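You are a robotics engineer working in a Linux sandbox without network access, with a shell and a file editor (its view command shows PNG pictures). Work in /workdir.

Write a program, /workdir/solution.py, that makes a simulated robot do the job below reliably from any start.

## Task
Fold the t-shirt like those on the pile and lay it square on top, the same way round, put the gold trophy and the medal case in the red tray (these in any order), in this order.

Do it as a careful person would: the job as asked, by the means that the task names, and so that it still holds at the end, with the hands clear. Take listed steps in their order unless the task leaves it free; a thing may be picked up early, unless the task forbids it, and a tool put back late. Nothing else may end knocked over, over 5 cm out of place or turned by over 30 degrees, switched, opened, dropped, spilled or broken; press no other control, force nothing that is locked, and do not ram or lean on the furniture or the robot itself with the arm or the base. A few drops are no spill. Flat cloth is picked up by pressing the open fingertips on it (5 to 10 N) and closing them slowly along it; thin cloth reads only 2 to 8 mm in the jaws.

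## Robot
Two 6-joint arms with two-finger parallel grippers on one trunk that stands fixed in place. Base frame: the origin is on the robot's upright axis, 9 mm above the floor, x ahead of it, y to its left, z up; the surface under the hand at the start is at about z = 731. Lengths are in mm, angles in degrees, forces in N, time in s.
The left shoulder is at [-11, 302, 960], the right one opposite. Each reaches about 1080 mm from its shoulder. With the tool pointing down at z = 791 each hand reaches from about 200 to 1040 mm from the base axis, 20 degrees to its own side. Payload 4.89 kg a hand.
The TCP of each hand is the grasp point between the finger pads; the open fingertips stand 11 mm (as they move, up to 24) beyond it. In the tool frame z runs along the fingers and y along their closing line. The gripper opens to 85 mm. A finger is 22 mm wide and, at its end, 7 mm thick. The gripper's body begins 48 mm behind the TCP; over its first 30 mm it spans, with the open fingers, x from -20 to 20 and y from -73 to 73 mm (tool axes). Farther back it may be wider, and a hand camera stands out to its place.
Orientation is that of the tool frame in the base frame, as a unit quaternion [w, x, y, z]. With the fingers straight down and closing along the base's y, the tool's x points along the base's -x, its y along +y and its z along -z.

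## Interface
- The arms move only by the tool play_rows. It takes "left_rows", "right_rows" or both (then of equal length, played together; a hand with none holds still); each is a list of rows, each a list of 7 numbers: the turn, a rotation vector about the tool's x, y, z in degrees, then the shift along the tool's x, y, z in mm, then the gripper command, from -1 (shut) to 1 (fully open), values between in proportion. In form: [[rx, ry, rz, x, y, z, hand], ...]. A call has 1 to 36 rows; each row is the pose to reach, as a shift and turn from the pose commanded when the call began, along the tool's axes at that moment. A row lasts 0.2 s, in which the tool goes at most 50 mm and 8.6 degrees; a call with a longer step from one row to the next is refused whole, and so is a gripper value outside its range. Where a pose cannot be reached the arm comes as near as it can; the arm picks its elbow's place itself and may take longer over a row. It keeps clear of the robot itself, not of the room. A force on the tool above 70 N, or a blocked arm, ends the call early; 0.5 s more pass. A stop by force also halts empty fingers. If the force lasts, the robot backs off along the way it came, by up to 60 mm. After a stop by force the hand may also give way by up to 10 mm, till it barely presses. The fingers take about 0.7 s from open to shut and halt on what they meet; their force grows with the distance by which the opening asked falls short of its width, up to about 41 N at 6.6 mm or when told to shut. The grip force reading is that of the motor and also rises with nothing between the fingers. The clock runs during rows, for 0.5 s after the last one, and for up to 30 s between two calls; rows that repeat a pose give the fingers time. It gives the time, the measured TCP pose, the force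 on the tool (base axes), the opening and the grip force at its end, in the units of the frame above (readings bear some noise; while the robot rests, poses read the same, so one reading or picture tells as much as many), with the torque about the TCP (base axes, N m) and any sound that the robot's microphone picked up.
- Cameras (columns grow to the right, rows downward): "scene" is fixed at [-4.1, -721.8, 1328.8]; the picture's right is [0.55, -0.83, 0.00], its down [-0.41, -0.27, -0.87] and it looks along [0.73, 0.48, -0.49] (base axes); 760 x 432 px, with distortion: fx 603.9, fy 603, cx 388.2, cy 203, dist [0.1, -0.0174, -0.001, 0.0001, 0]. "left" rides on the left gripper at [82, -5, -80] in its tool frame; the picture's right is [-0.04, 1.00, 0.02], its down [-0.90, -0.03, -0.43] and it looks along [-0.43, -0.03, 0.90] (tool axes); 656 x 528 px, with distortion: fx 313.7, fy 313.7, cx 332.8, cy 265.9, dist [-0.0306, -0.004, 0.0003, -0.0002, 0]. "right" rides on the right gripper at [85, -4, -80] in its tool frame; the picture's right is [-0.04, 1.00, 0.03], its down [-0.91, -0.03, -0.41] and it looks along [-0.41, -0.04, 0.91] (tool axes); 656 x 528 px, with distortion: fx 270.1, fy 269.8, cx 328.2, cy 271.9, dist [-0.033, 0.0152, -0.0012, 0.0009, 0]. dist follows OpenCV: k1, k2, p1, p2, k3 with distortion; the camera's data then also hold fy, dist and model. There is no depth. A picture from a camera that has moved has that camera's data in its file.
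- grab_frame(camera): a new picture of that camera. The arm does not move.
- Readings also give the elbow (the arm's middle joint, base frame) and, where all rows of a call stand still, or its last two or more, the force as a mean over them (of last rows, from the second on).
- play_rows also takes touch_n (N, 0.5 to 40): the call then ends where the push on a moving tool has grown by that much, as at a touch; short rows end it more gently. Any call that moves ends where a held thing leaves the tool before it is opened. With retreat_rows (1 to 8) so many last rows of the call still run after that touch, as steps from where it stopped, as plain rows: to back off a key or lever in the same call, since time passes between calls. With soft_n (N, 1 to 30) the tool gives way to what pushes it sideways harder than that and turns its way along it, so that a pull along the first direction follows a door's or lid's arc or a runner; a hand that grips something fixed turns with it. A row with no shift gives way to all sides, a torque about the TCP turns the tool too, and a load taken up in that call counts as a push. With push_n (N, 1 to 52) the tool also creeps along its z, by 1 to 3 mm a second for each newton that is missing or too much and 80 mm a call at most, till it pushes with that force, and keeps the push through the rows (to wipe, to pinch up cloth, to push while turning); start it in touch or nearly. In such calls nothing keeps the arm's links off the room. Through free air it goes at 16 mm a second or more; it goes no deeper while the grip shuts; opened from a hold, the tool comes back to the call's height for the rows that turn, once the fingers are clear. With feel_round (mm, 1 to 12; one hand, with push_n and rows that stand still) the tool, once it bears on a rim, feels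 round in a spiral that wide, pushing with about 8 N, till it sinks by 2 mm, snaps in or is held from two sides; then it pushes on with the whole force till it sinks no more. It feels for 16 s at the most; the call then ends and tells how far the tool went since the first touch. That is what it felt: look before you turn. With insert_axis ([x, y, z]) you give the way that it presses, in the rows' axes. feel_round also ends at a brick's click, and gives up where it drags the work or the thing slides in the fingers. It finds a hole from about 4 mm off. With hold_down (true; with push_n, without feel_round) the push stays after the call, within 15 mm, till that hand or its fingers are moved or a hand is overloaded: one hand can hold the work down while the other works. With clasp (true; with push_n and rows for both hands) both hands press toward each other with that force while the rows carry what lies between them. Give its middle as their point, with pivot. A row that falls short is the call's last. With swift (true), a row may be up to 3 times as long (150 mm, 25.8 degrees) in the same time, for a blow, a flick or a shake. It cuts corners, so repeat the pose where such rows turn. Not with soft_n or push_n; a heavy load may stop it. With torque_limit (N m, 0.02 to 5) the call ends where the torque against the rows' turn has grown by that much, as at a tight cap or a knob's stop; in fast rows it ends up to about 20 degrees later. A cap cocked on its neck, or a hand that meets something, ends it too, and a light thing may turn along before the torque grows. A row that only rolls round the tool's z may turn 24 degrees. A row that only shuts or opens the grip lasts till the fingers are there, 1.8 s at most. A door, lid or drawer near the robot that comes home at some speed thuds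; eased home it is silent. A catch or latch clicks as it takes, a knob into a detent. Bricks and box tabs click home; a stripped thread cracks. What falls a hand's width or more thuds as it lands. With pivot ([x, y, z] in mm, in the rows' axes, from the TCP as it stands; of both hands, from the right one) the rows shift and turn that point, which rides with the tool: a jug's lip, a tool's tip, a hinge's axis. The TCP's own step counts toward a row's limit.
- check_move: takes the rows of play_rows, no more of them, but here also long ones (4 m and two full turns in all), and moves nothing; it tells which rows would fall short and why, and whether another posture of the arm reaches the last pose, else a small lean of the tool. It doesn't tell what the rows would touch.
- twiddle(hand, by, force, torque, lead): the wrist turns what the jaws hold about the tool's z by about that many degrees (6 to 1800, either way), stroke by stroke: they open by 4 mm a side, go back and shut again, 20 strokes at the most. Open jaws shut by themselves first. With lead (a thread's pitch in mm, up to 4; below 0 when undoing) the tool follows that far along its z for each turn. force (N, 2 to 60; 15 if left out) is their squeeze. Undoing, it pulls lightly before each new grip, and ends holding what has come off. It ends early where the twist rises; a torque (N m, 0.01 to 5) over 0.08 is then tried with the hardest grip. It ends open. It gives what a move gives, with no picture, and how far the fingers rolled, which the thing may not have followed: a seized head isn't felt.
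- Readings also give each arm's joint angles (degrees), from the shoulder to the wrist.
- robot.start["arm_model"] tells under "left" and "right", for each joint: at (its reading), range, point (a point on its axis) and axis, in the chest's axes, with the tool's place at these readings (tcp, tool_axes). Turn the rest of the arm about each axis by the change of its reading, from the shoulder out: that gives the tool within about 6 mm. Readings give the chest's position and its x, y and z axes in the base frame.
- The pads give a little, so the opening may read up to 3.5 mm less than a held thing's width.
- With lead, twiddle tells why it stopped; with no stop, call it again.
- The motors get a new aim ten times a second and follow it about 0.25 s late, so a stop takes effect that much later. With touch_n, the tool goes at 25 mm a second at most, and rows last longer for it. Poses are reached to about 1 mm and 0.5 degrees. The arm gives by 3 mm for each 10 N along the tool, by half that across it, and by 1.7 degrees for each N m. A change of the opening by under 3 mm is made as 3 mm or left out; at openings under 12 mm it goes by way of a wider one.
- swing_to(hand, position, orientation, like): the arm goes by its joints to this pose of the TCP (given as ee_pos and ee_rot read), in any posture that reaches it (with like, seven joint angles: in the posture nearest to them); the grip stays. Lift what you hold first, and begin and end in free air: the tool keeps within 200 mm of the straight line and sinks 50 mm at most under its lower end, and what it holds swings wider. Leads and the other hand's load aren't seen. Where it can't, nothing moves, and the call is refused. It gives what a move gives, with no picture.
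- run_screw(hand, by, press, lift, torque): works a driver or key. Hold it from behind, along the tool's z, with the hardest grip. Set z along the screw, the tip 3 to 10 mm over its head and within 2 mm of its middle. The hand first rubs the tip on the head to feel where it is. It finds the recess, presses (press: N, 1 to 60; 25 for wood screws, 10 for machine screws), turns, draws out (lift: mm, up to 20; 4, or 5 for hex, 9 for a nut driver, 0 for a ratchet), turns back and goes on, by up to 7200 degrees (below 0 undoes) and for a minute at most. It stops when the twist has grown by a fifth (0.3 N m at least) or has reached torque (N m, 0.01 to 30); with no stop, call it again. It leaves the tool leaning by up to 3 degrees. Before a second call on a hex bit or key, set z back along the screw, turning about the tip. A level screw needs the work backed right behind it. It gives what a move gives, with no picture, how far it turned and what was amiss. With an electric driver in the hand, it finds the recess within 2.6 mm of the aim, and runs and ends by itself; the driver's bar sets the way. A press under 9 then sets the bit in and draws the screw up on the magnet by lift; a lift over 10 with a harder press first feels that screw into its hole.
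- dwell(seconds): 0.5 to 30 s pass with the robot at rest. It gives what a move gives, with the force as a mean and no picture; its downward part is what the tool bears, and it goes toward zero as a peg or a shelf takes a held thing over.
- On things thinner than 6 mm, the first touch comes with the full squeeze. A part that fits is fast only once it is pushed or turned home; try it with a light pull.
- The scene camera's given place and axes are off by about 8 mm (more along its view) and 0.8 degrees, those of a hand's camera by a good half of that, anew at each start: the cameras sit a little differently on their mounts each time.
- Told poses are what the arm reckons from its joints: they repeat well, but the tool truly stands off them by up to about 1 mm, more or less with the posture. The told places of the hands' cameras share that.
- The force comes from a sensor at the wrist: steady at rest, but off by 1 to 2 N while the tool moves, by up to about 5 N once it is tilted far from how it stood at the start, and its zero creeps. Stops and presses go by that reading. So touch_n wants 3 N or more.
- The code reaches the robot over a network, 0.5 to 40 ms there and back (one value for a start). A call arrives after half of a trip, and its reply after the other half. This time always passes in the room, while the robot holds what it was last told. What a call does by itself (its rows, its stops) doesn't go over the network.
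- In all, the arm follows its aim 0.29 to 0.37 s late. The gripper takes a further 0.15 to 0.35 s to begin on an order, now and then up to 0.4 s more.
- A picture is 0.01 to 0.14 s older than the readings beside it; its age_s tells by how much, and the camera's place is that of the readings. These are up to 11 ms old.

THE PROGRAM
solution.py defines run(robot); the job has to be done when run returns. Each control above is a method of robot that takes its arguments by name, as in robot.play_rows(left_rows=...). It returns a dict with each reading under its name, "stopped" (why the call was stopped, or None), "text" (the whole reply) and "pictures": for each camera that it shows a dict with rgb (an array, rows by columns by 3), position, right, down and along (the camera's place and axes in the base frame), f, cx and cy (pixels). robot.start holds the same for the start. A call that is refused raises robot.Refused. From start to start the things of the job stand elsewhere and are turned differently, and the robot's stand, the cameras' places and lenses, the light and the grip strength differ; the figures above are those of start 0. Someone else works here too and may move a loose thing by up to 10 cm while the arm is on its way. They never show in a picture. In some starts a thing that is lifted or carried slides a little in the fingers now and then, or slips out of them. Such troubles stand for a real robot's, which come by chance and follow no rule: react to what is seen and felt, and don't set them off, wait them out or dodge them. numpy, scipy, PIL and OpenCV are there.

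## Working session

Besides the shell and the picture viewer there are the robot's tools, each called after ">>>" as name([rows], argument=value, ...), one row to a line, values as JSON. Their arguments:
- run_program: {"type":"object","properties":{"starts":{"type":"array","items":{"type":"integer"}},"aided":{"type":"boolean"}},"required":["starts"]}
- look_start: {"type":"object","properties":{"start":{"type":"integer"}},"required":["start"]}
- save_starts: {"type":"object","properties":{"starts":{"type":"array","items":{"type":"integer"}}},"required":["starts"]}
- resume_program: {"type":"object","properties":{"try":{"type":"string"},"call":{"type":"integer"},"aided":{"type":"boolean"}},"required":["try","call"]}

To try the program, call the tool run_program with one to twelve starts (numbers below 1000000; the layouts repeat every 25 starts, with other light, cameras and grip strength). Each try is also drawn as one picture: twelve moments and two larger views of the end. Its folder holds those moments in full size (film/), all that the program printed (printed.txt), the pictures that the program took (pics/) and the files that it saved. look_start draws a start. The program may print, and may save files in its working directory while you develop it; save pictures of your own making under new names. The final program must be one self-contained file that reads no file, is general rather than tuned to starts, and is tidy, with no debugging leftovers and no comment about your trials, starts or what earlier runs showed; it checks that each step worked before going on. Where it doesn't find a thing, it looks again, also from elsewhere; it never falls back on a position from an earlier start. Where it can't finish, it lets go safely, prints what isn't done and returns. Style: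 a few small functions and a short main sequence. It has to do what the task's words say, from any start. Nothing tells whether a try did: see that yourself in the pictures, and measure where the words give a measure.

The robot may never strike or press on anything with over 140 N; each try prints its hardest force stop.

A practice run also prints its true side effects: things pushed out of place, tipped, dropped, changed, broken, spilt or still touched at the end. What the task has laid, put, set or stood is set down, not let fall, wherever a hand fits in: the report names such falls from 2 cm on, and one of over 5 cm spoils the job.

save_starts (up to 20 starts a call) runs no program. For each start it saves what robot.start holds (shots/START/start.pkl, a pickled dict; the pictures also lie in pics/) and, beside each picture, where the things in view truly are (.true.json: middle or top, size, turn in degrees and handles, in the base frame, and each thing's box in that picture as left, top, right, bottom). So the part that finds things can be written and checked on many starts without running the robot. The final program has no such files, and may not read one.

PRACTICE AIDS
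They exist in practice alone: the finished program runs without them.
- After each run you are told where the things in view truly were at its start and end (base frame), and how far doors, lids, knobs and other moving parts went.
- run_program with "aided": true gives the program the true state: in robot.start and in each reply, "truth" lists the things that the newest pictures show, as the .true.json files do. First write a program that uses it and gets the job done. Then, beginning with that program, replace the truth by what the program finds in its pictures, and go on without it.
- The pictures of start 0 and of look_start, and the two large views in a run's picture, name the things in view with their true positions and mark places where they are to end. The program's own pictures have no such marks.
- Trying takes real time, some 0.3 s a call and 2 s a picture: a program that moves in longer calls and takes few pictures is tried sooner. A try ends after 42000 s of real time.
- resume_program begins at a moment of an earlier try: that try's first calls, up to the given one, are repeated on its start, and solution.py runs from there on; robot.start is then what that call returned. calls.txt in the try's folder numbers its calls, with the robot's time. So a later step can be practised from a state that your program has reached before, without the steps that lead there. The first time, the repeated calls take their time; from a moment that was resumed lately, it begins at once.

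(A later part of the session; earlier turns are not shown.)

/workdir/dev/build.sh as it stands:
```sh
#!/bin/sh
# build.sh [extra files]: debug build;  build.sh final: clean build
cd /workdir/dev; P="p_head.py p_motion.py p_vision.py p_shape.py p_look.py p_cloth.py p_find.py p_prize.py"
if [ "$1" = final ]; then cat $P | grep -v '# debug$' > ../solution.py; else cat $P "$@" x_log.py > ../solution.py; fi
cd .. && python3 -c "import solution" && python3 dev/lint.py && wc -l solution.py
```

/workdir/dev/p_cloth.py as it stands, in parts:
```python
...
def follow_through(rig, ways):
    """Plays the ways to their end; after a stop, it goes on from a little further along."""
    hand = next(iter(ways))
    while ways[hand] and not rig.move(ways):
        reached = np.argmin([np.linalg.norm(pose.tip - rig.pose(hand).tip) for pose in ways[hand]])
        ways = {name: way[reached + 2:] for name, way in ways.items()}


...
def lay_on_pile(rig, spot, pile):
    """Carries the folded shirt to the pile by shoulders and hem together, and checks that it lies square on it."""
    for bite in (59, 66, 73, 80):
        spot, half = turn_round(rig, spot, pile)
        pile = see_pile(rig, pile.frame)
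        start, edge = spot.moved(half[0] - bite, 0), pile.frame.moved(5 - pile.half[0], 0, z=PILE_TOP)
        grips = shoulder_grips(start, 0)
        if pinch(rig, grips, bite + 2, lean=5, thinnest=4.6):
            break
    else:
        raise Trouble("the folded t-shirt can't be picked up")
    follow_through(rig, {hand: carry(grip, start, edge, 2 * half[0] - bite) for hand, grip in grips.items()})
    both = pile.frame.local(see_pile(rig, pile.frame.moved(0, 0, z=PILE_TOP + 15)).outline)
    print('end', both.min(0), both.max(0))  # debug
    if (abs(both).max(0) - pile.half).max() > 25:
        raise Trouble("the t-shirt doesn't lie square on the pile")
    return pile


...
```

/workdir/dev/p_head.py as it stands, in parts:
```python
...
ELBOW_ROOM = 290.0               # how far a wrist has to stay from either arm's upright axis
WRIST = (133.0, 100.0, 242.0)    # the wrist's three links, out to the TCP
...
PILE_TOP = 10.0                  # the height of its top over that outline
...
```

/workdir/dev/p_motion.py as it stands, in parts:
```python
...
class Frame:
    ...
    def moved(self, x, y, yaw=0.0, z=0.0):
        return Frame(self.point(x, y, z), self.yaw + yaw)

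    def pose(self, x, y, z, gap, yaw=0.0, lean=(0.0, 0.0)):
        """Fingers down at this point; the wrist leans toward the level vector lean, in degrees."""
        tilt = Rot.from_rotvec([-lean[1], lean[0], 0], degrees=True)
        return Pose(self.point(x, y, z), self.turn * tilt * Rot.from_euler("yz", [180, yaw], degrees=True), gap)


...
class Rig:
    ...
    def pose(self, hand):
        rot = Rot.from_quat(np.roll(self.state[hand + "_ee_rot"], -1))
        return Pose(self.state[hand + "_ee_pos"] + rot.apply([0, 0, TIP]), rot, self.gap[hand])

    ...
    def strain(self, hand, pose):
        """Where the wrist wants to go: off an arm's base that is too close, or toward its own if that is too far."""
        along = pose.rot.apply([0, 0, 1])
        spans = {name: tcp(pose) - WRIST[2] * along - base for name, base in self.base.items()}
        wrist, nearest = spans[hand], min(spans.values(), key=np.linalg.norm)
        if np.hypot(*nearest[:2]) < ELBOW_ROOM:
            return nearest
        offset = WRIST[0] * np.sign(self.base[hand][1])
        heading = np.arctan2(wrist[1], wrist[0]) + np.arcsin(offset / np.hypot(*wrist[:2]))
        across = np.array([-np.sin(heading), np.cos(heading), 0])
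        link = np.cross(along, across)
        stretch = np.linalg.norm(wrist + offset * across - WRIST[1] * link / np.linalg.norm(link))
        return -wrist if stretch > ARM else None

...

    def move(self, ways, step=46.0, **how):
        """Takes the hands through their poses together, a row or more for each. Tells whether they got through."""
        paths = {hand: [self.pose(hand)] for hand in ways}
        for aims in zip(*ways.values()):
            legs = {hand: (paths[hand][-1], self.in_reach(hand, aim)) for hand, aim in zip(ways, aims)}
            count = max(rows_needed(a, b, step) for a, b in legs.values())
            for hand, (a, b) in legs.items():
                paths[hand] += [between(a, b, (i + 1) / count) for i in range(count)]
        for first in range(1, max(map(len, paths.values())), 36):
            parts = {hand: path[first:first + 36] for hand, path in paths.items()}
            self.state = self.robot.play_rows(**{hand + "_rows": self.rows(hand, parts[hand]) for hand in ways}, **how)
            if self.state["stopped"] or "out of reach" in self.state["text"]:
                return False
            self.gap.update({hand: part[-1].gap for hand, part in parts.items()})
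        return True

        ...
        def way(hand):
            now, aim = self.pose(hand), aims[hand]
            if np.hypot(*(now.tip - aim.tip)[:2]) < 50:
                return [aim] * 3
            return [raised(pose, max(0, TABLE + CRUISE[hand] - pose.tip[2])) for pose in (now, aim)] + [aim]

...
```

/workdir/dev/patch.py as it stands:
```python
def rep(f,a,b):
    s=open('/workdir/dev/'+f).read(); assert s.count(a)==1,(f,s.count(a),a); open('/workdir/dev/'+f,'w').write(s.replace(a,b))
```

>>> resume_program(try="030_start83", call=64)

```text
start 83: the program ran to its end; ended at 157 s after 9 calls; force stops 0; side effects: none; picture: runs/035_start83/film.png
truly, at the start (base frame, mm): green t-shirt middle [638.0, 227.0, 747.0], its own corners (two of the hem, then the upper outer ends) [[443.0, 18.0, 747.0], [378.0, 345.0, 747.0], [701.0, 496.0, 748.0], [799.0, 1.0, 748.0]], the middle of its top edge [836.0, 266.0, 747.0], 100% lying open; gold trophy middle [805.0, -98.0, 782.0], turned 142.0 degrees; prize tray top [837.0, -281.0, 749.0], turned 99.0 degrees; medal case middle [850.0, -82.0, 756.0], turned -160.0 degrees; folded green t-shirt middle [586.0, -217.0, 776.0], turned -83.0 degrees; folded green t-shirt middle [595.0, -215.0, 755.0], turned -86.0 degrees; white shirt board middle [590.0, -212.0, 742.0], turned -85.0 degrees; cream folding board middle [632.0, 225.0, 742.0], turned -79.0 degrees; red tray middle [837.0, -281.0, 756.0], turned 99.0 degrees; small prize board middle [817.0, -205.0, 742.0], turned -81.0 degrees
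truly, at the end (base frame, mm): green t-shirt middle [578.0, -216.0, 801.0], its own corners (two of the hem, then the upper outer ends) [[679.0, -177.0, 798.0], [683.0, -238.0, 802.0], [582.0, -212.0, 791.0], [559.0, -207.0, 795.0]], the middle of its top edge [688.0, -199.0, 792.0], 27% lying open; gold trophy middle [805.0, -98.0, 782.0], turned 142.0 degrees; prize tray top [837.0, -281.0, 749.0], turned 99.0 degrees; medal case middle [850.0, -82.0, 756.0], turned -160.0 degrees; folded green t-shirt middle [586.0, -217.0, 776.0], turned -83.0 degrees; folded green t-shirt middle [596.0, -215.0, 755.0], turned -86.0 degrees; white shirt board middle [590.0, -212.0, 742.0], turned -85.0 degrees; cream folding board middle [632.0, 225.0, 742.0], turned -79.0 degrees; small prize board middle [817.0, -205.0, 742.0], turned -81.0 degrees; red tray middle [837.0, -281.0, 756.0], turned 99.0 degrees
```

>>> resume_program(try="020_start57", call=64)

```text
start 57: the program ran to its end; ended at 156 s after 9 calls; force stops 0; side effects: none; picture: runs/036_start57/film.png
truly, at the start (base frame, mm): green t-shirt middle [557.0, 41.0, 757.0], its own corners (two of the hem, then the upper outer ends) [[311.0, -81.0, 759.0], [353.0, 240.0, 757.0], [709.0, 273.0, 757.0], [632.0, -226.0, 757.0]], the middle of its top edge [757.0, 10.0, 756.0], 100% lying open; gold trophy middle [572.0, -356.0, 790.0], turned -141.0 degrees; prize tray top [566.0, -469.0, 759.0], turned 77.0 degrees; medal case middle [608.0, -265.0, 766.0], turned -102.0 degrees; red tray middle [566.0, -469.0, 766.0], turned 77.0 degrees; cream folding board middle [551.0, 42.0, 752.0], turned -99.0 degrees; small prize board middle [580.0, -404.0, 752.0], turned -103.0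 degrees; orange duster middle [735.0, -533.0, 773.0], its own corners [[751.0, -520.0, 756.0], [797.0, -605.0, 759.0], [794.0, -515.0, 807.0], [669.0, -408.0, 797.0]], 30% lying open; folded green t-shirt middle [371.0, -382.0, 785.0], turned -101.0 degrees; blue dish middle [760.0, -545.0, 765.0], turned -100.0 degrees; folded green t-shirt middle [381.0, -383.0, 764.0], turned -104.0 degrees; white shirt board middle [377.0, -379.0, 751.0], turned -102.0 degrees
truly, at the end (base frame, mm): green t-shirt middle [364.0, -379.0, 808.0], its own corners (two of the hem, then the upper outer ends) [[484.0, -365.0, 809.0], [469.0, -431.0, 811.0], [328.0, -437.0, 805.0], [337.0, -358.0, 805.0]], the middle of its top edge [463.0, -399.0, 802.0], 26% lying open; gold trophy middle [572.0, -356.0, 790.0], turned -141.0 degrees; prize tray top [566.0, -469.0, 759.0], turned 77.0 degrees; medal case middle [608.0, -265.0, 766.0], turned -102.0 degrees; folded green t-shirt middle [371.0, -382.0, 785.0], turned -101.0 degrees; folded green t-shirt middle [381.0, -383.0, 764.0], turned -104.0 degrees; white shirt board middle [377.0, -379.0, 751.0], turned -102.0 degrees; red tray middle [566.0, -469.0, 766.0], turned 77.0 degrees; small prize board middle [580.0, -404.0, 752.0], turned -103.0 degrees
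```

>>> resume_program(try="030_start89", call=64)

```text
start 89: the program ran to its end; ended at 162 s after 9 calls; force stops 0; side effects: none; picture: runs/037_start89/film.png
truly, at the start (base frame, mm): green t-shirt middle [700.0, 257.0, 749.0], its own corners (two of the hem, then the upper outer ends) [[481.0, 74.0, 749.0], [457.0, 406.0, 749.0], [796.0, 517.0, 750.0], [833.0, 14.0, 750.0]], the middle of its top edge [902.0, 272.0, 749.0], 100% lying open; gold trophy middle [858.0, -137.0, 784.0], turned -2.0 degrees; prize tray top [855.0, -246.0, 752.0], turned 91.0 degrees; medal case middle [890.0, -62.0, 758.0], turned 85.0 degrees; cream folding board middle [694.0, 257.0, 744.0], turned -86.0 degrees; folded green t-shirt middle [624.0, -185.0, 779.0], turned -90.0 degrees; folded green t-shirt middle [634.0, -187.0, 758.0], turned -92.0 degrees; white shirt board middle [629.0, -181.0, 745.0], turned -91.0 degrees; red tray middle [855.0, -246.0, 758.0], turned 91.0 degrees; small prize board middle [853.0, -178.0, 745.0], turned -89.0 degrees; orange duster middle [1033.0, -242.0, 766.0], its own corners [[1045.0, -225.0, 749.0], [1116.0, -289.0, 752.0], [1079.0, -209.0, 805.0], [932.0, -141.0, 784.0]], 31% lying open; blue dish middle [1063.0, -245.0, 757.0], turned -81.0 degrees
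truly, at the end (base frame, mm): green t-shirt middle [607.0, -184.0, 802.0], its own corners (two of the hem, then the upper outer ends) [[712.0, -148.0, 805.0], [717.0, -213.0, 800.0], [583.0, -246.0, 799.0], [571.0, -190.0, 794.0]], the middle of its top edge [707.0, -188.0, 807.0], 25% lying open; gold trophy middle [858.0, -137.0, 784.0], turned -2.0 degrees; prize tray top [855.0, -246.0, 752.0], turned 91.0 degrees; medal case middle [890.0, -62.0, 758.0], turned 85.0 degrees; folded green t-shirt middle [624.0, -185.0, 779.0], turned -90.0 degrees; folded green t-shirt middle [634.0, -187.0, 758.0], turned -92.0 degrees; white shirt board middle [629.0, -181.0, 745.0], turned -91.0 degrees; cream folding board middle [694.0, 257.0, 744.0], turned -86.0 degrees; red tray middle [855.0, -246.0, 758.0], turned 91.0 degrees; small prize board middle [853.0, -178.0, 745.0], turned -89.0 degrees
```

>>> resume_program(try="020_start72", call=62)

```text
start 72: the program ran to its end; ended at 154 s after 9 calls; force stops 0; side effects: none; picture: runs/038_start72/film.png
truly, at the start (base frame, mm): green t-shirt middle [636.0, 221.0, 749.0], its own corners (two of the hem, then the upper outer ends) [[417.0, 38.0, 749.0], [393.0, 370.0, 749.0], [733.0, 481.0, 750.0], [768.0, -23.0, 750.0]], the middle of its top edge [838.0, 235.0, 749.0], 100% lying open; gold trophy middle [761.0, -175.0, 781.0], turned 0.0 degrees; prize tray top [765.0, -293.0, 751.0], turned 92.0 degrees; medal case middle [715.0, -117.0, 757.0], turned 98.0 degrees; cream folding board middle [630.0, 220.0, 744.0], turned -86.0 degrees; folded green t-shirt middle [527.0, -249.0, 779.0], turned -87.0 degrees; folded green t-shirt middle [537.0, -248.0, 758.0], turned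 -89.0 degrees; white shirt board middle [532.0, -244.0, 744.0], turned -88.0 degrees; red tray middle [765.0, -293.0, 758.0], turned 92.0 degrees; small prize board middle [751.0, -234.0, 744.0], turned -83.0 degrees
truly, at the end (base frame, mm): green t-shirt middle [510.0, -250.0, 801.0], its own corners (two of the hem, then the upper outer ends) [[619.0, -204.0, 802.0], [629.0, -285.0, 796.0], [485.0, -306.0, 797.0], [479.0, -246.0, 794.0]], the middle of its top edge [613.0, -241.0, 797.0], 27% lying open; gold trophy middle [761.0, -175.0, 781.0], turned 0.0 degrees; prize tray top [765.0, -293.0, 751.0], turned 92.0 degrees; medal case middle [715.0, -117.0, 757.0], turned 98.0 degrees; folded green t-shirt middle [528.0, -249.0, 779.0], turned -87.0 degrees; folded green t-shirt middle [537.0, -248.0, 758.0], turned -89.0 degrees; white shirt board middle [532.0, -244.0, 744.0], turned -88.0 degrees; cream folding board middle [630.0, 220.0, 744.0], turned -86.0 degrees; small prize board middle [751.0, -234.0, 744.0], turned -83.0 degrees; red tray middle [765.0, -293.0, 758.0], turned 92.0 degrees
```

```bash
cd /workdir/dev; grep -H '^end' ../runs/03[5-8]*/log.txt; python3 stages.py 4 380 end 035 036 037 038
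```

```text
../runs/035_start83/log.txt:end [-110.5 -103.3] [125.8 101. ]
../runs/036_start57/log.txt:end [-105.2  -84.6] [105.8  94.5]
../runs/037_start89/log.txt:end [-110.3  -93.1] [99.9 90.7]
../runs/038_start72/log.txt:end [-122.6 -106.2] [105.2  91.8]
4
```

View /workdir/v/m.jpg

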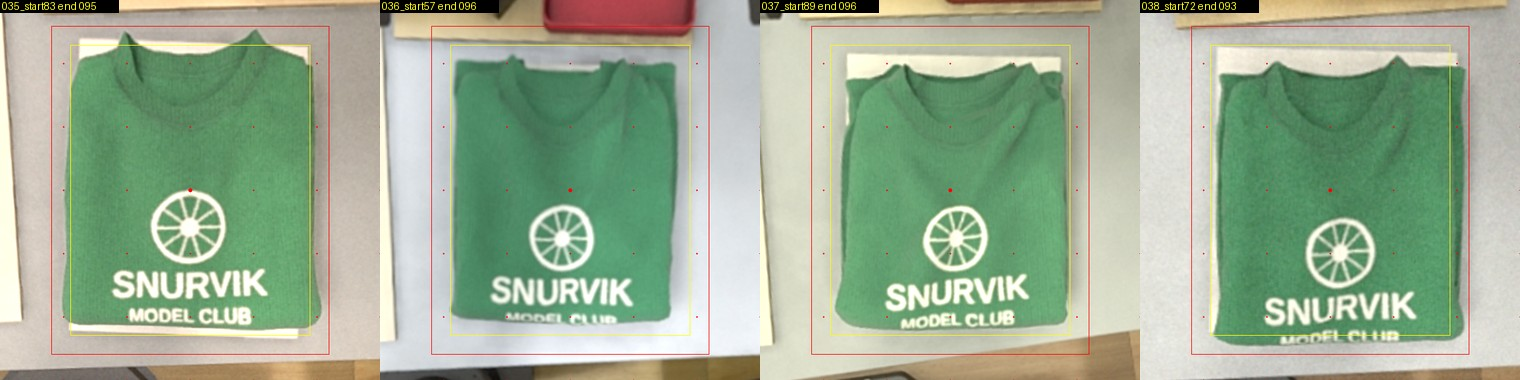

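```bash
cd /workdir/dev && python3 - <<'E'
from patch import rep
rep('p_cloth.py','pile.frame.moved(5 - pile.half[0], 0, z=PILE_TOP)','pile.frame.moved(6 - half[0], 0, z=PILE_TOP)')
E
./build.sh
```

```text
unused set()
long lines [816, 818, 819, 820]
824 solution.py
```

>>> run_program(starts=[80,83,93,97,99,109,111])

```text
start 80: the program ran to its end; ended at 220 s after 108 calls; force stops 0; side effects: none; picture: runs/039_start80/film.png
truly, at the start (base frame, mm): green t-shirt middle [544.0, 273.0, 754.0], its own corners (two of the hem, then the upper outer ends) [[381.0, 38.0, 754.0], [270.0, 352.0, 754.0], [568.0, 549.0, 755.0], [737.0, 73.0, 755.0]], the middle of its top edge [735.0, 340.0, 754.0], 100% lying open; gold trophy middle [747.0, -104.0, 786.0], turned -146.0 degrees; prize tray top [793.0, -229.0, 756.0], turned 105.0 degrees; medal case middle [792.0, -43.0, 762.0], turned -10.0 degrees; folded green t-shirt middle [535.0, -164.0, 783.0], turned -80.0 degrees; folded green t-shirt middle [545.0, -163.0, 762.0], turned -83.0 degrees; white shirt board middle [540.0, -158.0, 749.0], turned -82.0 degrees; cream folding board middle [538.0, 270.0, 749.0], turned -71.0 degrees; red tray middle [793.0, -229.0, 763.0], turned 105.0 degrees; small prize board middle [776.0, -162.0, 749.0], turned -75.0 degrees
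truly, at the end (base frame, mm): green t-shirt middle [530.0, -159.0, 808.0], its own corners (two of the hem, then the upper outer ends) [[623.0, -110.0, 808.0], [624.0, -172.0, 805.0], [595.0, -194.0, 805.0], [522.0, -110.0, 802.0]], the middle of its top edge [617.0, -187.0, 805.0], 26% lying open; gold trophy middle [802.0, -258.0, 790.0], turned -164.0 degrees; prize tray top [793.0, -229.0, 756.0], turned 105.0 degrees; medal case middle [786.0, -196.0, 766.0], turned -165.0 degrees; cream folding board middle [538.0, 270.0, 749.0], turned -71.0 degrees; folded green t-shirt middle [535.0, -164.0, 783.0], turned -80.0 degrees; folded green t-shirt middle [545.0, -163.0, 762.0], turned -83.0 degrees; white shirt board middle [540.0, -158.0, 749.0], turned -82.0 degrees; red tray middle [793.0, -229.0, 763.0], turned 105.0 degrees; small prize board middle [776.0, -162.0, 749.0], turned -75.0 degrees

start 83: the program ran to its end; ended at 245 s after 124 calls; force stops 0; side effects: none; picture: runs/039_start83/film.png
truly, at the start (base frame, mm): green t-shirt middle [638.0, 227.0, 747.0], its own corners (two of the hem, then the upper outer ends) [[443.0, 18.0, 747.0], [378.0, 345.0, 747.0], [701.0, 496.0, 748.0], [799.0, 1.0, 748.0]], the middle of its top edge [836.0, 266.0, 747.0], 100% lying open; gold trophy middle [805.0, -98.0, 782.0], turned 142.0 degrees; prize tray top [837.0, -281.0, 749.0], turned 99.0 degrees; medal case middle [850.0, -82.0, 756.0], turned -160.0 degrees; folded green t-shirt middle [586.0, -217.0, 776.0], turned -83.0 degrees; folded green t-shirt middle [595.0, -215.0, 755.0], turned -86.0 degrees; white shirt board middle [590.0, -212.0, 742.0], turned -85.0 degrees; cream folding board middle [632.0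, 225.0, 742.0], turned -79.0 degrees; red tray middle [837.0, -281.0, 756.0], turned 99.0 degrees; small prize board middle [817.0, -205.0, 742.0], turned -81.0 degrees
truly, at the end (base frame, mm): green t-shirt middle [575.0, -216.0, 800.0], its own corners (two of the hem, then the upper outer ends) [[685.0, -177.0, 802.0], [681.0, -234.0, 802.0], [573.0, -215.0, 791.0], [551.0, -199.0, 797.0]], the middle of its top edge [683.0, -198.0, 799.0], 27% lying open; gold trophy middle [843.0, -312.0, 786.0], turned -173.0 degrees; prize tray top [837.0, -281.0, 749.0], turned 99.0 degrees; medal case middle [833.0, -249.0, 760.0], turned -171.0 degrees; folded green t-shirt middle [586.0, -217.0, 776.0], turned -83.0 degrees; folded green t-shirt middle [595.0, -215.0, 755.0], turned -86.0 degrees; white shirt board middle [590.0, -212.0, 742.0], turned -85.0 degrees; cream folding board middle [632.0, 225.0, 742.0], turned -79.0 degrees; red tray middle [837.0, -281.0, 756.0], turned 99.0 degrees

start 93: the program ran to its end; ended at 223 s after 110 calls; force stops 0; side effects: none; picture: runs/039_start93/film.png
truly, at the start (base frame, mm): green t-shirt middle [545.0, 126.0, 757.0], its own corners (two of the hem, then the upper outer ends) [[319.0, -51.0, 756.0], [442.0, 159.0, 760.0], [636.0, 388.0, 756.0], [672.0, -115.0, 756.0]], the middle of its top edge [741.0, 143.0, 756.0], 97% lying open; gold trophy middle [663.0, -291.0, 786.0], turned 27.0 degrees; prize tray top [662.0, -408.0, 757.0], turned 90.0 degrees; medal case middle [623.0, -238.0, 764.0], turned 95.0 degrees; cream folding board middle [533.0, 128.0, 751.0], turned -86.0 degrees; folded green t-shirt middle [429.0, -331.0, 785.0], turned -90.0 degrees; folded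 green t-shirt middle [439.0, -329.0, 764.0], turned -93.0 degrees; white shirt board middle [434.0, -326.0, 751.0], turned -91.0 degrees; red tray middle [662.0, -408.0, 764.0], turned 90.0 degrees; small prize board middle [649.0, -344.0, 750.0], turned -87.0 degrees; orange duster middle [819.0, -416.0, 773.0], its own corners [[832.0, -402.0, 755.0], [896.0, -474.0, 758.0], [868.0, -380.0, 807.0], [722.0, -312.0, 774.0]], 31% lying open
truly, at the end (base frame, mm): green t-shirt middle [418.0, -333.0, 808.0], its own corners (two of the hem, then the upper outer ends) [[532.0, -290.0, 810.0], [533.0, -377.0, 806.0], [394.0, -408.0, 805.0], [384.0, -307.0, 801.0]], the middle of its top edge [518.0, -329.0, 802.0], 27% lying open; gold trophy middle [663.0, -438.0, 789.0], turned 0.0 degrees; prize tray top [662.0, -408.0, 757.0], turned 90.0 degrees; medal case middle [663.0, -374.0, 768.0], turned 0.0 degrees; folded green t-shirt middle [429.0, -331.0, 785.0], turned -90.0 degrees; folded green t-shirt middle [439.0, -329.0, 764.0], turned -93.0 degrees; white shirt board middle [434.0, -326.0, 751.0], turned -91.0 degrees; red tray middle [662.0, -408.0, 764.0], turned 90.0 degrees; small prize board middle [649.0, -344.0, 750.0], turned -87.0 degrees; cream folding board middle [533.0, 128.0, 751.0], turned -86.0 degrees; orange duster middle [819.0, -416.0, 773.0], its own corners [[832.0, -402.0, 755.0], [896.0, -474.0, 758.0], [868.0, -380.0, 807.0], [722.0, -312.0, 774.0]], 31% lying open; blue dish middle [848.0, -422.0, 763.0], turned -89.0 degrees

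start 97: the program ran to its end; ended at 210 s after 105 calls; force stops 0; side effects: none; picture: runs/039_start97/film.png
truly, at the start (base frame, mm): green t-shirt middle [636.0, 221.0, 749.0], its own corners (two of the hem, then the upper outer ends) [[417.0, 38.0, 749.0], [393.0, 370.0, 749.0], [733.0, 481.0, 750.0], [768.0, -23.0, 750.0]], the middle of its top edge [838.0, 235.0, 749.0], 100% lying open; gold trophy middle [761.0, -175.0, 781.0], turned 0.0 degrees; prize tray top [765.0, -293.0, 751.0], turned 92.0 degrees; medal case middle [715.0, -117.0, 757.0], turned 98.0 degrees; folded green t-shirt middle [527.0, -249.0, 779.0], turned -87.0 degrees; folded green t-shirt middle [537.0, -248.0, 758.0], turned -89.0 degrees; white shirt board middle [532.0, -244.0, 744.0], turned -88.0 degrees; cream folding board middle [630.0, 220.0, 744.0], turned -86.0 degrees; small prize board middle [751.0, -234.0, 744.0], turned -83.0 degrees; red tray middle [765.0, -293.0, 758.0], turned 92.0 degrees
truly, at the end (base frame, mm): green t-shirt middle [516.0, -249.0, 802.0], its own corners (two of the hem, then the upper outer ends) [[625.0, -203.0, 806.0], [630.0, -281.0, 800.0], [514.0, -302.0, 798.0], [495.0, -233.0, 794.0]], the middle of its top edge [620.0, -237.0, 796.0], 27% lying open; gold trophy middle [766.0, -328.0, 784.0], turned 3.0 degrees; prize tray top [765.0, -293.0, 751.0], turned 92.0 degrees; medal case middle [764.0, -257.0, 761.0], turned 3.0 degrees; folded green t-shirt middle [528.0, -249.0, 779.0], turned -87.0 degrees; folded green t-shirt middle [537.0, -248.0, 758.0], turned -89.0 degrees; white shirt board middle [532.0, -244.0, 744.0], turned -88.0 degrees; cream folding board middle [630.0, 220.0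, 744.0], turned -86.0 degrees; red tray middle [765.0, -293.0, 758.0], turned 92.0 degrees; small prize board middle [751.0, -234.0, 744.0], turned -83.0 degrees

start 99: the program ran to its end; ended at 250 s after 123 calls; force stops 0; side effects: none; picture: runs/039_start99/film.png
truly, at the start (base frame, mm): green t-shirt middle [512.0, 117.0, 744.0], its own corners (two of the hem, then the upper outer ends) [[293.0, -67.0, 744.0], [268.0, 265.0, 744.0], [608.0, 377.0, 745.0], [645.0, -126.0, 745.0]], the middle of its top edge [714.0, 132.0, 744.0], 100% lying open; gold trophy middle [609.0, -295.0, 776.0], turned 138.0 degrees; prize tray top [639.0, -409.0, 747.0], turned 96.0 degrees; medal case middle [673.0, -221.0, 753.0], turned -53.0 degrees; red tray middle [639.0, -409.0, 754.0], turned 96.0 degrees; small prize board middle [638.0, -354.0, 740.0], turned -82.0 degrees; orange duster middle [811.0, -440.0, 760.0], its own corners [[824.0, -421.0, 743.0], [892.0, -490.0, 747.0], [858.0, -402.0, 791.0], [704.0, -351.0, 779.0]], 31% lying open; cream folding board middle [506.0, 116.0, 739.0], turned -86.0 degrees; blue dish middle [840.0, -443.0, 752.0], turned -83.0 degrees; folded green t-shirt middle [407.0, -347.0, 773.0], turned -81.0 degrees; folded green t-shirt middle [418.0, -338.0, 752.0], turned -83.0 degrees; white shirt board middle [411.0, -341.0, 739.0], turned -82.0 degrees
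truly, at the end (base frame, mm): green t-shirt middle [398.0, -346.0, 797.0], its own corners (two of the hem, then the upper outer ends) [[498.0, -297.0, 799.0], [506.0, -350.0, 797.0], [386.0, -381.0, 793.0], [380.0, -351.0, 789.0]], the middle of its top edge [503.0, -320.0, 792.0], 25% lying open; gold trophy middle [644.0, -436.0, 780.0], turned -174.0 degrees; prize tray top [639.0, -409.0, 747.0], turned 96.0 degrees; medal case middle [636.0, -377.0, 757.0], turned -174.0 degrees; folded green t-shirt middle [407.0, -347.0, 773.0], turned -81.0 degrees; folded green t-shirt middle [418.0, -338.0, 752.0], turned -83.0 degrees; red tray middle [639.0, -409.0, 754.0], turned 96.0 degrees; white shirt board middle [411.0, -341.0, 739.0], turned -82.0 degrees; small prize board middle [638.0, -354.0, 740.0], turned -82.0 degrees; orange duster middle [811.0, -440.0, 760.0], its own corners [[824.0, -421.0, 743.0], [892.0, -490.0, 747.0], [858.0, -402.0, 791.0], [704.0, -351.0, 779.0]], 31% lying open; cream folding board middle [506.0, 116.0, 739.0], turned -86.0 degrees; blue dish middle [840.0, -443.0, 752.0], turned -83.0 degrees

start 109: the program ran to its end; ended at 228 s after 118 calls; force stops 0; side effects: none; picture: runs/039_start109/film.png
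truly, at the start (base frame, mm): green t-shirt middle [468.0, 138.0, 747.0], its own corners (two of the hem, then the upper outer ends) [[231.0, -23.0, 745.0], [384.0, 181.0, 764.0], [581.0, 392.0, 746.0], [577.0, -112.0, 746.0]], the middle of its top edge [667.0, 139.0, 746.0], 98% lying open; gold trophy middle [570.0, -239.0, 777.0], turned 79.0 degrees; prize tray top [560.0, -394.0, 748.0], turned 90.0 degrees; medal case middle [638.0, -167.0, 754.0], turned 165.0 degrees; red tray middle [560.0, -394.0, 755.0], turned 90.0 degrees; small prize board middle [561.0, -310.0, 741.0], turned -92.0 degrees; cream folding board middle [458.0, 141.0, 741.0], turned -90.0 degrees; orange duster middle [725.0, -370.0, 762.0], its own corners [[743.0, -354.0, 745.0], [793.0, -438.0, 748.0], [779.0, -347.0, 799.0], [638.0, -256.0, 775.0]], 31% lying open; folded green t-shirt middle [340.0, -296.0, 775.0], turned -84.0 degrees; blue dish middle [754.0, -379.0, 752.0], turned -97.0 degrees; folded green t-shirt middle [352.0, -287.0, 754.0], turned -87.0 degrees; white shirt board middle [345.0, -290.0, 741.0], turned -86.0 degrees
truly, at the end (base frame, mm): green t-shirt middle [325.0, -307.0, 807.0], its own corners (two of the hem, then the upper outer ends) [[443.0, -250.0, 797.0], [431.0, -316.0, 799.0], [401.0, -312.0, 804.0], [255.0, -270.0, 857.0]], the middle of its top edge [386.0, -367.0, 812.0], 25% lying open; gold trophy middle [564.0, -429.0, 782.0], turned 1.0 degrees; prize tray top [561.0, -394.0, 748.0], turned 90.0 degrees; medal case middle [562.0, -360.0, 758.0], turned -180.0 degrees; red tray middle [561.0, -394.0, 755.0], turned 90.0 degrees; small prize board middle [561.0, -310.0, 741.0], turned -92.0 degrees; folded green t-shirt middle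 [340.0, -296.0, 775.0], turned -84.0 degrees; orange duster middle [725.0, -370.0, 762.0], its own corners [[743.0, -354.0, 745.0], [793.0, -438.0, 748.0], [779.0, -347.0, 799.0], [638.0, -256.0, 775.0]], 31% lying open; folded green t-shirt middle [352.0, -287.0, 754.0], turned -87.0 degrees; white shirt board middle [345.0, -290.0, 741.0], turned -86.0 degrees; blue dish middle [754.0, -379.0, 752.0], turned -97.0 degrees; cream folding board middle [458.0, 141.0, 741.0], turned -90.0 degrees

start 111: the program ran to its end; ended at 235 s after 113 calls; force stops 0; side effects: none; picture: runs/039_start111/film.png
truly, at the start (base frame, mm): green t-shirt middle [575.0, 269.0, 744.0], its own corners (two of the hem, then the upper outer ends) [[405.0, 40.0, 743.0], [304.0, 357.0, 744.0], [608.0, 544.0, 744.0], [761.0, 64.0, 744.0]], the middle of its top edge [768.0, 331.0, 743.0], 100% lying open; gold trophy middle [727.0, -119.0, 778.0], turned 150.0 degrees; prize tray top [741.0, -234.0, 745.0], turned 94.0 degrees; medal case middle [756.0, -44.0, 752.0], turned 178.0 degrees; cream folding board middle [569.0, 267.0, 739.0], turned -72.0 degrees; folded green t-shirt middle [516.0, -212.0, 772.0], turned -75.0 degrees; folded green t-shirt middle [525.0, -206.0, 751.0], turned -77.0 degrees; red tray middle [741.0, -234.0, 752.0], turned 94.0 degrees; white shirt board middle [520.0, -206.0, 738.0], turned -76.0 degrees; small prize board middle [736.0, -161.0, 738.0], turned -86.0 degrees; orange duster middle [936.0, -195.0, 759.0], its own corners [[945.0, -174.0, 742.0], [1022.0, -237.0, 746.0], [975.0, -149.0, 784.0], [821.0, -104.0, 777.0]], 32% lying open
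truly, at the end (base frame, mm): green t-shirt middle [507.0, -215.0, 797.0], its own corners (two of the hem, then the upper outer ends) [[603.0, -161.0, 795.0], [618.0, -212.0, 797.0], [531.0, -272.0, 792.0], [492.0, -212.0, 788.0]], the middle of its top edge [610.0, -182.0, 793.0], 25% lying open; gold trophy middle [743.0, -268.0, 782.0], turned -127.0 degrees; prize tray top [741.0, -234.0, 745.0], turned 94.0 degrees; medal case middle [739.0, -199.0, 756.0], turned -176.0 degrees; folded green t-shirt middle [516.0, -212.0, 772.0], turned -75.0 degrees; cream folding board middle [569.0, 267.0, 739.0], turned -72.0 degrees; folded green t-shirt middle [525.0, -206.0, 751.0], turned -77.0 degrees; white shirt board middle [520.0, -206.0, 738.0], turned -76.0 degrees; red tray middle [741.0, -234.0, 752.0], turned 94.0 degrees; small prize board middle [736.0, -161.0, 738.0], turned -86.0 degrees
```

```bash
cd /workdir/dev; grep -H -E '^(end|Stopped|Not)|astray|out of reach' ../runs/039*/log.txt | cut -c9-330; python3 stages.py 4 340 end 039
```

```text
039_start109/log.txt:#53 t=107.8/795 l[269.9 205.1 810.8] F0.8 o4.4 r[264.8  64.6 806.5] F1.5 o2.0 !! left hand out of reach, approached as far as the arm can: row 17 (row 17: the arm would meet the other arm; short by 6.0 mm and 1.0 degrees)
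039_start109/log.txt:#54 t=109.3/821 l[268.5 204.9 806.7] F0.6 o22.4 r[257.7  67.2 788.3] F1.5 o22.1 !! left hand out of reach, approached as far as the arm can: row 1 (row 1: the arm would meet the other arm; short by 19.0 mm and 4.0 degrees)
039_start109/log.txt:#55 t=110.1/838 l[266.3 205.  802.7] F0.0 o22.4 r[257.1  66.3 789.6] F1.0 o22.1 !! left hand out of reach, approached as far as the arm can: row 1 (row 1: the arm would meet the other arm; short by 15.0 mm and 3.0 degrees)
039_start109/log.txt:#56 t=110.9/851 l[263.7 204.9 802.5] F0.7 o22.4 r[235.6  67.5 804.4] F0.7 o22.1 !! left hand out of reach, approached as far as the arm can: row 1 (row 1: the arm would meet the other arm; short by 26.0 mm and 4.0 degrees)
039_start109/log.txt:#57 t=112.4/871 l[262.5 204.9 804.6] F0.1 o10.5 r[234.2  67.1 814.7] F1.1 o11.2 !! left hand out of reach, approached as far as the arm can: row 1 (row 1: the arm would meet the other arm; short by 35.0 mm and 3.0 degrees) !! right hand out of reach, approached as far as the arm can: row 1 (row 1: th
039_start109/log.txt:end [-116.2 -111. ] [112.5  98.8]
039_start111/log.txt:end [-110.9  -97. ] [117.9  92.5]
039_start80/log.txt:#49 t=104.0/777 l[329.8 272.9 798.8] F-0.7 o22.5 r[357.9 136.2 802.4] F-0.7 o22.5 !! left hand out of reach, approached as far as the arm can: row 3 (row 3: the arm would meet the other arm; short by 11.0 mm and 1.0 degrees) !! stops so far: 1
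039_start80/log.txt:#50 t=104.8/789 l[328.5 272.4 798.9] F-0.8 o22.5 r[356.9 136.8 802.3] F-0.5 o22.5 !! left hand out of reach, approached as far as the arm can: row 1 (row 1: the arm would meet the other arm; short by 10.0 mm and 1.0 degrees) !! stops so far: 1
039_start80/log.txt:#51 t=105.5/798 l[328.3 272.3 799.1] F-0.3 o10.7 r[356.9 136.9 802.4] F-0.6 o11.5 !! left hand out of reach, approached as far as the arm can: row 1 (row 1: the arm would meet the other arm; short by 13.0 mm and 1.0 degrees) !! right hand out of reach, approached as far as the arm can: row 1 (row 1: t
039_start80/log.txt:end [-107.7  -93. ] [112.2 101.9]
039_start83/log.txt:end [-108.   -97.6] [118.5  97.8]
039_start93/log.txt:end [-108.8 -100. ] [107.8  92.3]
039_start97/log.txt:end [-109.6 -100.3] [112.   96.9]
039_start99/log.txt:end [-105.1  -88.8] [112.7  93.8]
7
```

View /workdir/v/m.jpg

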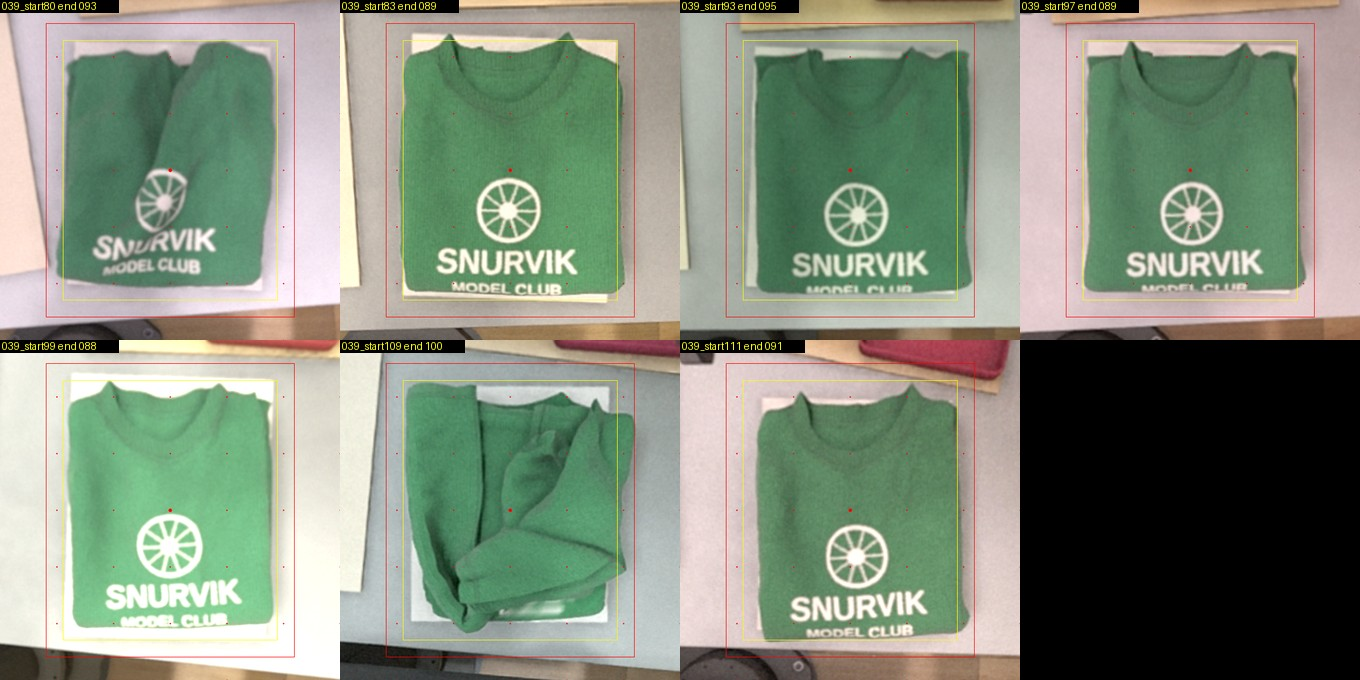

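```bash
cd /workdir/dev; grep -l 'out of reach' ../runs/0{17,18,19,20,28,29}*/log.txt; grep -h -E '^(pack|strip|side)' ../runs/039_start{80,109}/log.txt; for s in 80 109; do grep 'push_n=6' ../runs/039_start$s/log.txt | tail -1; done; python3 stages.py 4 380 'strip|pack' 039_start80 039_start109
```

```text
../runs/017_start48/log.txt
../runs/018_start34/log.txt
../runs/018_start38/log.txt
../runs/019_start38/log.txt
side -1 True [540.3 267.6 752.6] 19.92613197087564 0.9506172839506173 90.68021342984966
side 1 True [537.4 266.2 752.6] 16.311064639858078 0.9938650306748467 90.14125983931
strip [533.5 264.2 752.6] 16.638183092729584 [448.9 179.2]
pack [407.1 233.9 752.6] 20.466384385419165 [220.3 184.5]
pack [458.4 169.5 752.6] 24.422205592256674 [221.1 188.6]
side -1 True [459.9 136.  744.3] -0.4410130565090394 0.9629629629629629 92.18390373080622
side 1 True [456.1 139.9 744.3] -0.9066182280930745 1.0 89.28979993005716
strip [451.  137.1 744.3] -0.4839623247687328 [450.5 178.5]
pack [328.2 149.  744.3] 5.623770533377137 [212.7 184.8]
pack [441.2 111.1 744.3] 12.829479113098568 [205.9 189.6]
#67 t=144.7/1389 push_n=6 l[477.8 256.9 782.1] F9.8 o8.0 r[538.4 126.4 785.2] F5.6 o4.8 !! stops so far: 2
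#73 t=150.7/1514 push_n=6 l[471.7 192.2 772.2] F6.0 o7.5 r[500.7  53.1 776.7] F5.5 o7.1
6
```

View /workdir/v/m.jpg

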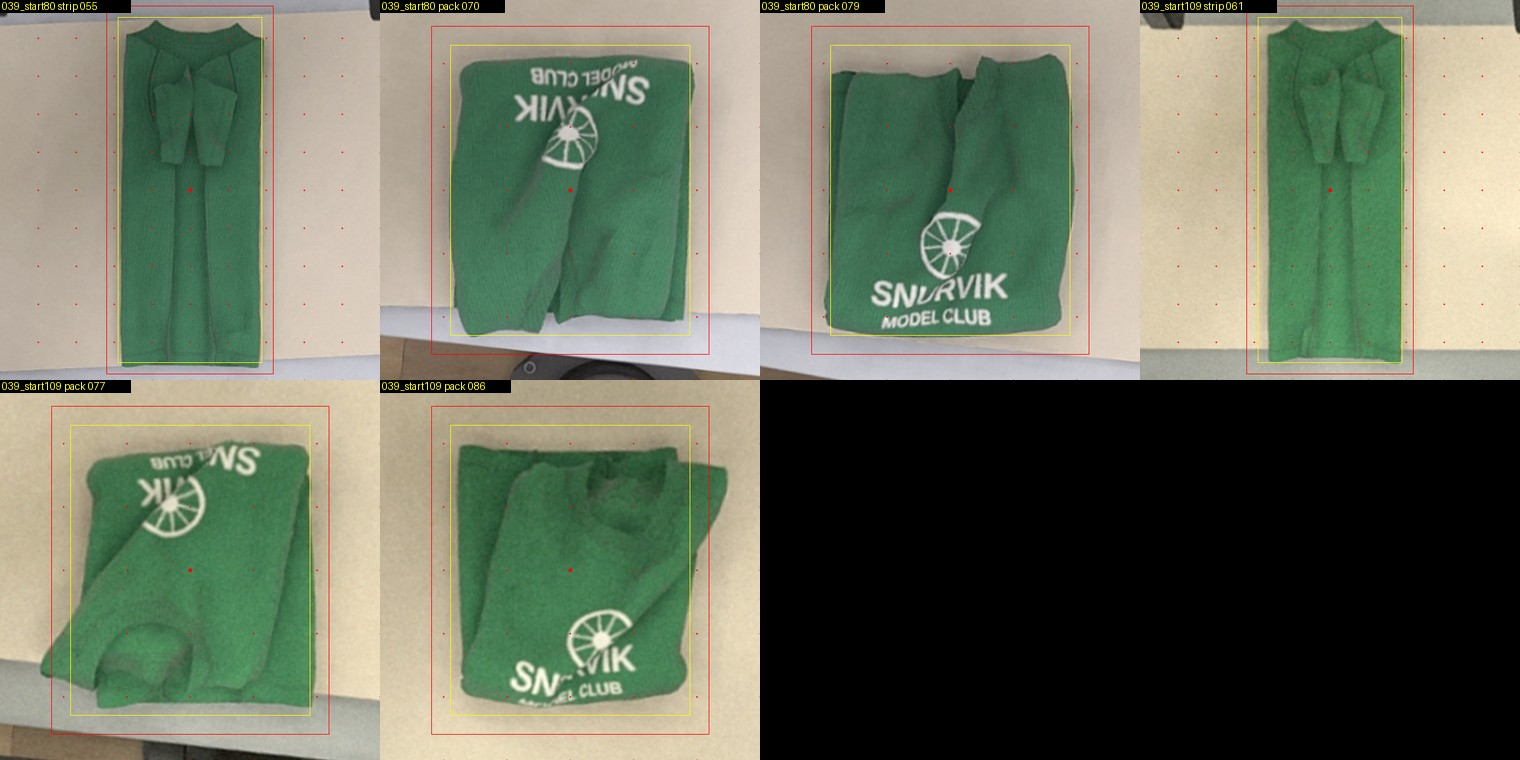

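```bash
cd /workdir/dev; grep -h 'out of reach' ../runs/018_start34/log.txt ../runs/017_start48/log.txt ../runs/019_start38/log.txt | cut -c1-260; python3 - <<'E'
from patch import rep
rep('p_motion.py','''"""Where the wrist wants to go: off an arm's base that is too close, or toward its own if that is too far."""''',
 '''"""Where the wrist wants to go: ahead if an arm's base is too close, toward its own if that is too far."""''')
rep('p_motion.py','''        wrist, nearest = spans[hand], min(spans.values(), key=np.linalg.norm)
        if np.hypot(*nearest[:2]) < ELBOW_ROOM:
            return nearest
        offset = WRIST[0] * np.sign(self.base[hand][1])
''','''        if min(np.hypot(*span[:2]) for span in spans.values()) < ELBOW_ROOM:
            return np.array([1, 0, 0])
        wrist, offset = spans[hand], WRIST[0] * np.sign(self.base[hand][1])
''')
rep('p_motion.py','''            if self.state["stopped"] or "out of reach" in self.state["text"]:
                return False
''','''            if self.state["stopped"] or "out of reach" in self.state["text"]:
                self.gap.update({hand: part[self.progress(hand, part)].gap for hand, part in parts.items()})
                return False
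''')
rep('p_motion.py','''    def move(self''','''    def progress(self, hand, way):
        """The number of the way's pose that the hand is nearest to."""
        return np.argmin(np.linalg.norm([pose.tip for pose in way] - self.pose(hand).tip, axis=1))

    def move(self''')
rep('p_cloth.py','''        reached = np.argmin([np.linalg.norm(pose.tip - rig.pose(hand).tip) for pose in ways[hand]])
        ways = {name: way[reached + 2:] for name, way in ways.items()}
''','''        ways = {name: way[rig.progress(hand, ways[hand]) + 2:] for name, way in ways.items()}
''')
E
cat truth.py | head -30; ls ../shots | tr '\n' ' '
```

```text
#36 t=70.9/432 l[572.2 335.6 889.7] F-0.1 o42.0 r[260.  290.4 892.3] F0.1 o41.2 !! right hand out of reach, approached as far as the arm can: row 18 (row 18: the arm would meet the other arm; short by 8.0 mm and 0.0 degrees)
#37 t=72.4/433 l[572.2 335.5 886.9] F0.1 o70.8 !! left hand out of reach, approached as far as the arm can: row 1 (row 1: the arm would meet the other arm; short by 29.0 mm and 0.0 degrees)
#117 t=220.7/1381 r[ 758.9 -264.8  912.9] F0.1 o74.8 !! right hand out of reach, approached as far as the arm can: row 13 (row 13: joint 6 at its end (1 is at the shoulder); short by 6.0 mm and 6.0 degrees)
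#118 t=222.1/1382 r[ 758.9 -264.8  912.9] F0.2 o84.8 !! right hand out of reach, approached as far as the arm can: row 2 (row 2: joint 6 at its end (1 is at the shoulder); short by 8.0 mm and 7.0 degrees)
#119 t=223.2/1382 r[ 758.8 -262.5  912.4] F0.0 o84.8 !! right hand out of reach, approached as far as the arm can: row 2 (row 2: joint 6 at its end (1 is at the shoulder); short by 8.0 mm and 7.0 degrees)
#142 t=255.6/1411 r[ 759.  -264.5  912.8] F0.2 o76.0 !! right hand out of reach, approached as far as the arm can: row 13 (row 13: joint 6 at its end (1 is at the shoulder); short by 6.0 mm and 6.0 degrees)
#143 t=257.1/1412 r[ 758.3 -263.4  912.8] F0.4 o84.8 !! right hand out of reach, approached as far as the arm can: row 2 (row 2: joint 6 at its end (1 is at the shoulder); short by 8.0 mm and 8.0 degrees)
#144 t=258.1/1412 r[ 758.4 -262.   912.8] F0.0 o84.8 !! right hand out of reach, approached as far as the arm can: row 2 (row 2: joint 6 at its end (1 is at the shoulder); short by 7.0 mm and 8.0 degrees)
#167 t=291.2/1440 r[ 758.4 -264.7  913.5] F0.2 o74.8 !! right hand out of reach, approached as far as the arm can: row 13 (row 13: joint 6 at its end (1 is at the shoulder); short by 6.0 mm and 6.0 degrees)
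#168 t=292.6/1441 r[ 759.1 -263.9  913.4] F0.1 o84.8 !! right hand out of reach, approached as far as the arm can: row 2 (row 2: joint 6 at its end (1 is at the shoulder); short by 8.0 mm and 7.0 degrees)
#169 t=293.7/1442 r[ 759.1 -262.1  913.1] F-0.1 o84.8 !! right hand out of reach, approached as far as the arm can: row 2 (row 2: joint 6 at its end (1 is at the shoulder); short by 8.0 mm and 7.0 degrees)
#192 t=326.2/1469 r[ 758.7 -265.4  912.8] F0.0 o76.3 !! right hand out of reach, approached as far as the arm can: row 13 (row 13: joint 6 at its end (1 is at the shoulder); short by 6.0 mm and 6.0 degrees)
#193 t=327.5/1470 r[ 758.8 -263.8  913.1] F0.1 o85.2 !! right hand out of reach, approached as far as the arm can: row 2 (row 2: joint 6 at its end (1 is at the shoulder); short by 8.0 mm and 8.0 degrees)
#194 t=328.5/1470 r[ 758.8 -262.5  912.9] F-0.4 o85.2 !! right hand out of reach, approached as far as the arm can: row 2 (row 2: joint 6 at its end (1 is at the shoulder); short by 7.0 mm and 8.0 degrees)
#217 t=361.0/1497 r[ 759.8 -265.4  913.3] F0.0 o75.1 !! right hand out of reach, approached as far as the arm can: row 13 (row 13: joint 6 at its end (1 is at the shoulder); short by 7.0 mm and 7.0 degrees)
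#218 t=362.4/1498 r[ 759.1 -264.6  913.3] F0.3 o85.2 !! right hand out of reach, approached as far as the arm can: row 2 (row 2: joint 6 at its end (1 is at the shoulder); short by 8.0 mm and 8.0 degrees)
#219 t=363.4/1499 r[ 759.1 -263.3  913.1] F0.2 o85.2 !! right hand out of reach, approached as far as the arm can: row 2 (row 2: joint 6 at its end (1 is at the shoulder); short by 8.0 mm and 8.0 degrees)
#242 t=395.9/1524 r[ 758.5 -265.3  912.9] F0.1 o77.5 !! right hand out of reach, approached as far as the arm can: row 13 (row 13: joint 6 at its end (1 is at the shoulder); short by 6.0 mm and 6.0 degrees)
#243 t=397.3/1525 r[ 759.5 -264.7  913.1] F0.2 o85.2 !! right hand out of reach, approached as far as the arm can: row 2 (row 2: joint 6 at its end (1 is at the shoulder); short by 8.0 mm and 8.0 degrees)
#244 t=398.4/1526 r[ 759.5 -263.3  913.1] F0.6 o85.2 !! right hand out of reach, approached as far as the arm can: row 2 (row 2: joint 6 at its end (1 is at the shoulder); short by 8.0 mm and 7.0 degrees)
#31 t=100.8/82 touch_n=3 l[ 838.8 -192.8  773.3] F0.0 o42.3 !! left hand out of reach, approached as far as the arm can: row 5 (row 5: the arm would meet the other arm; short by 3.0 mm and 0.0 degrees)
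import json,pickle,numpy as np
def truth(s):
    T={}
    for c in ('scene','left','right'):
        for t in json.load(open(f'/workdir/shots/{s}/pics/000_{c}.true.json'))['things']:
            k=(t['name'],tuple(t.get('centre',t.get('top',[]))))
            t=dict(t); t.pop('box',None)
            T[k]=t
    return list(T.values())
def start(s): return pickle.load(open(f'/workdir/shots/{s}/start.pkl','rb'))
0 1 10 11 12 13 14 15 16 17 18 19 2 20 21 22 23 24 3 4 5 6 7 8 9 
```

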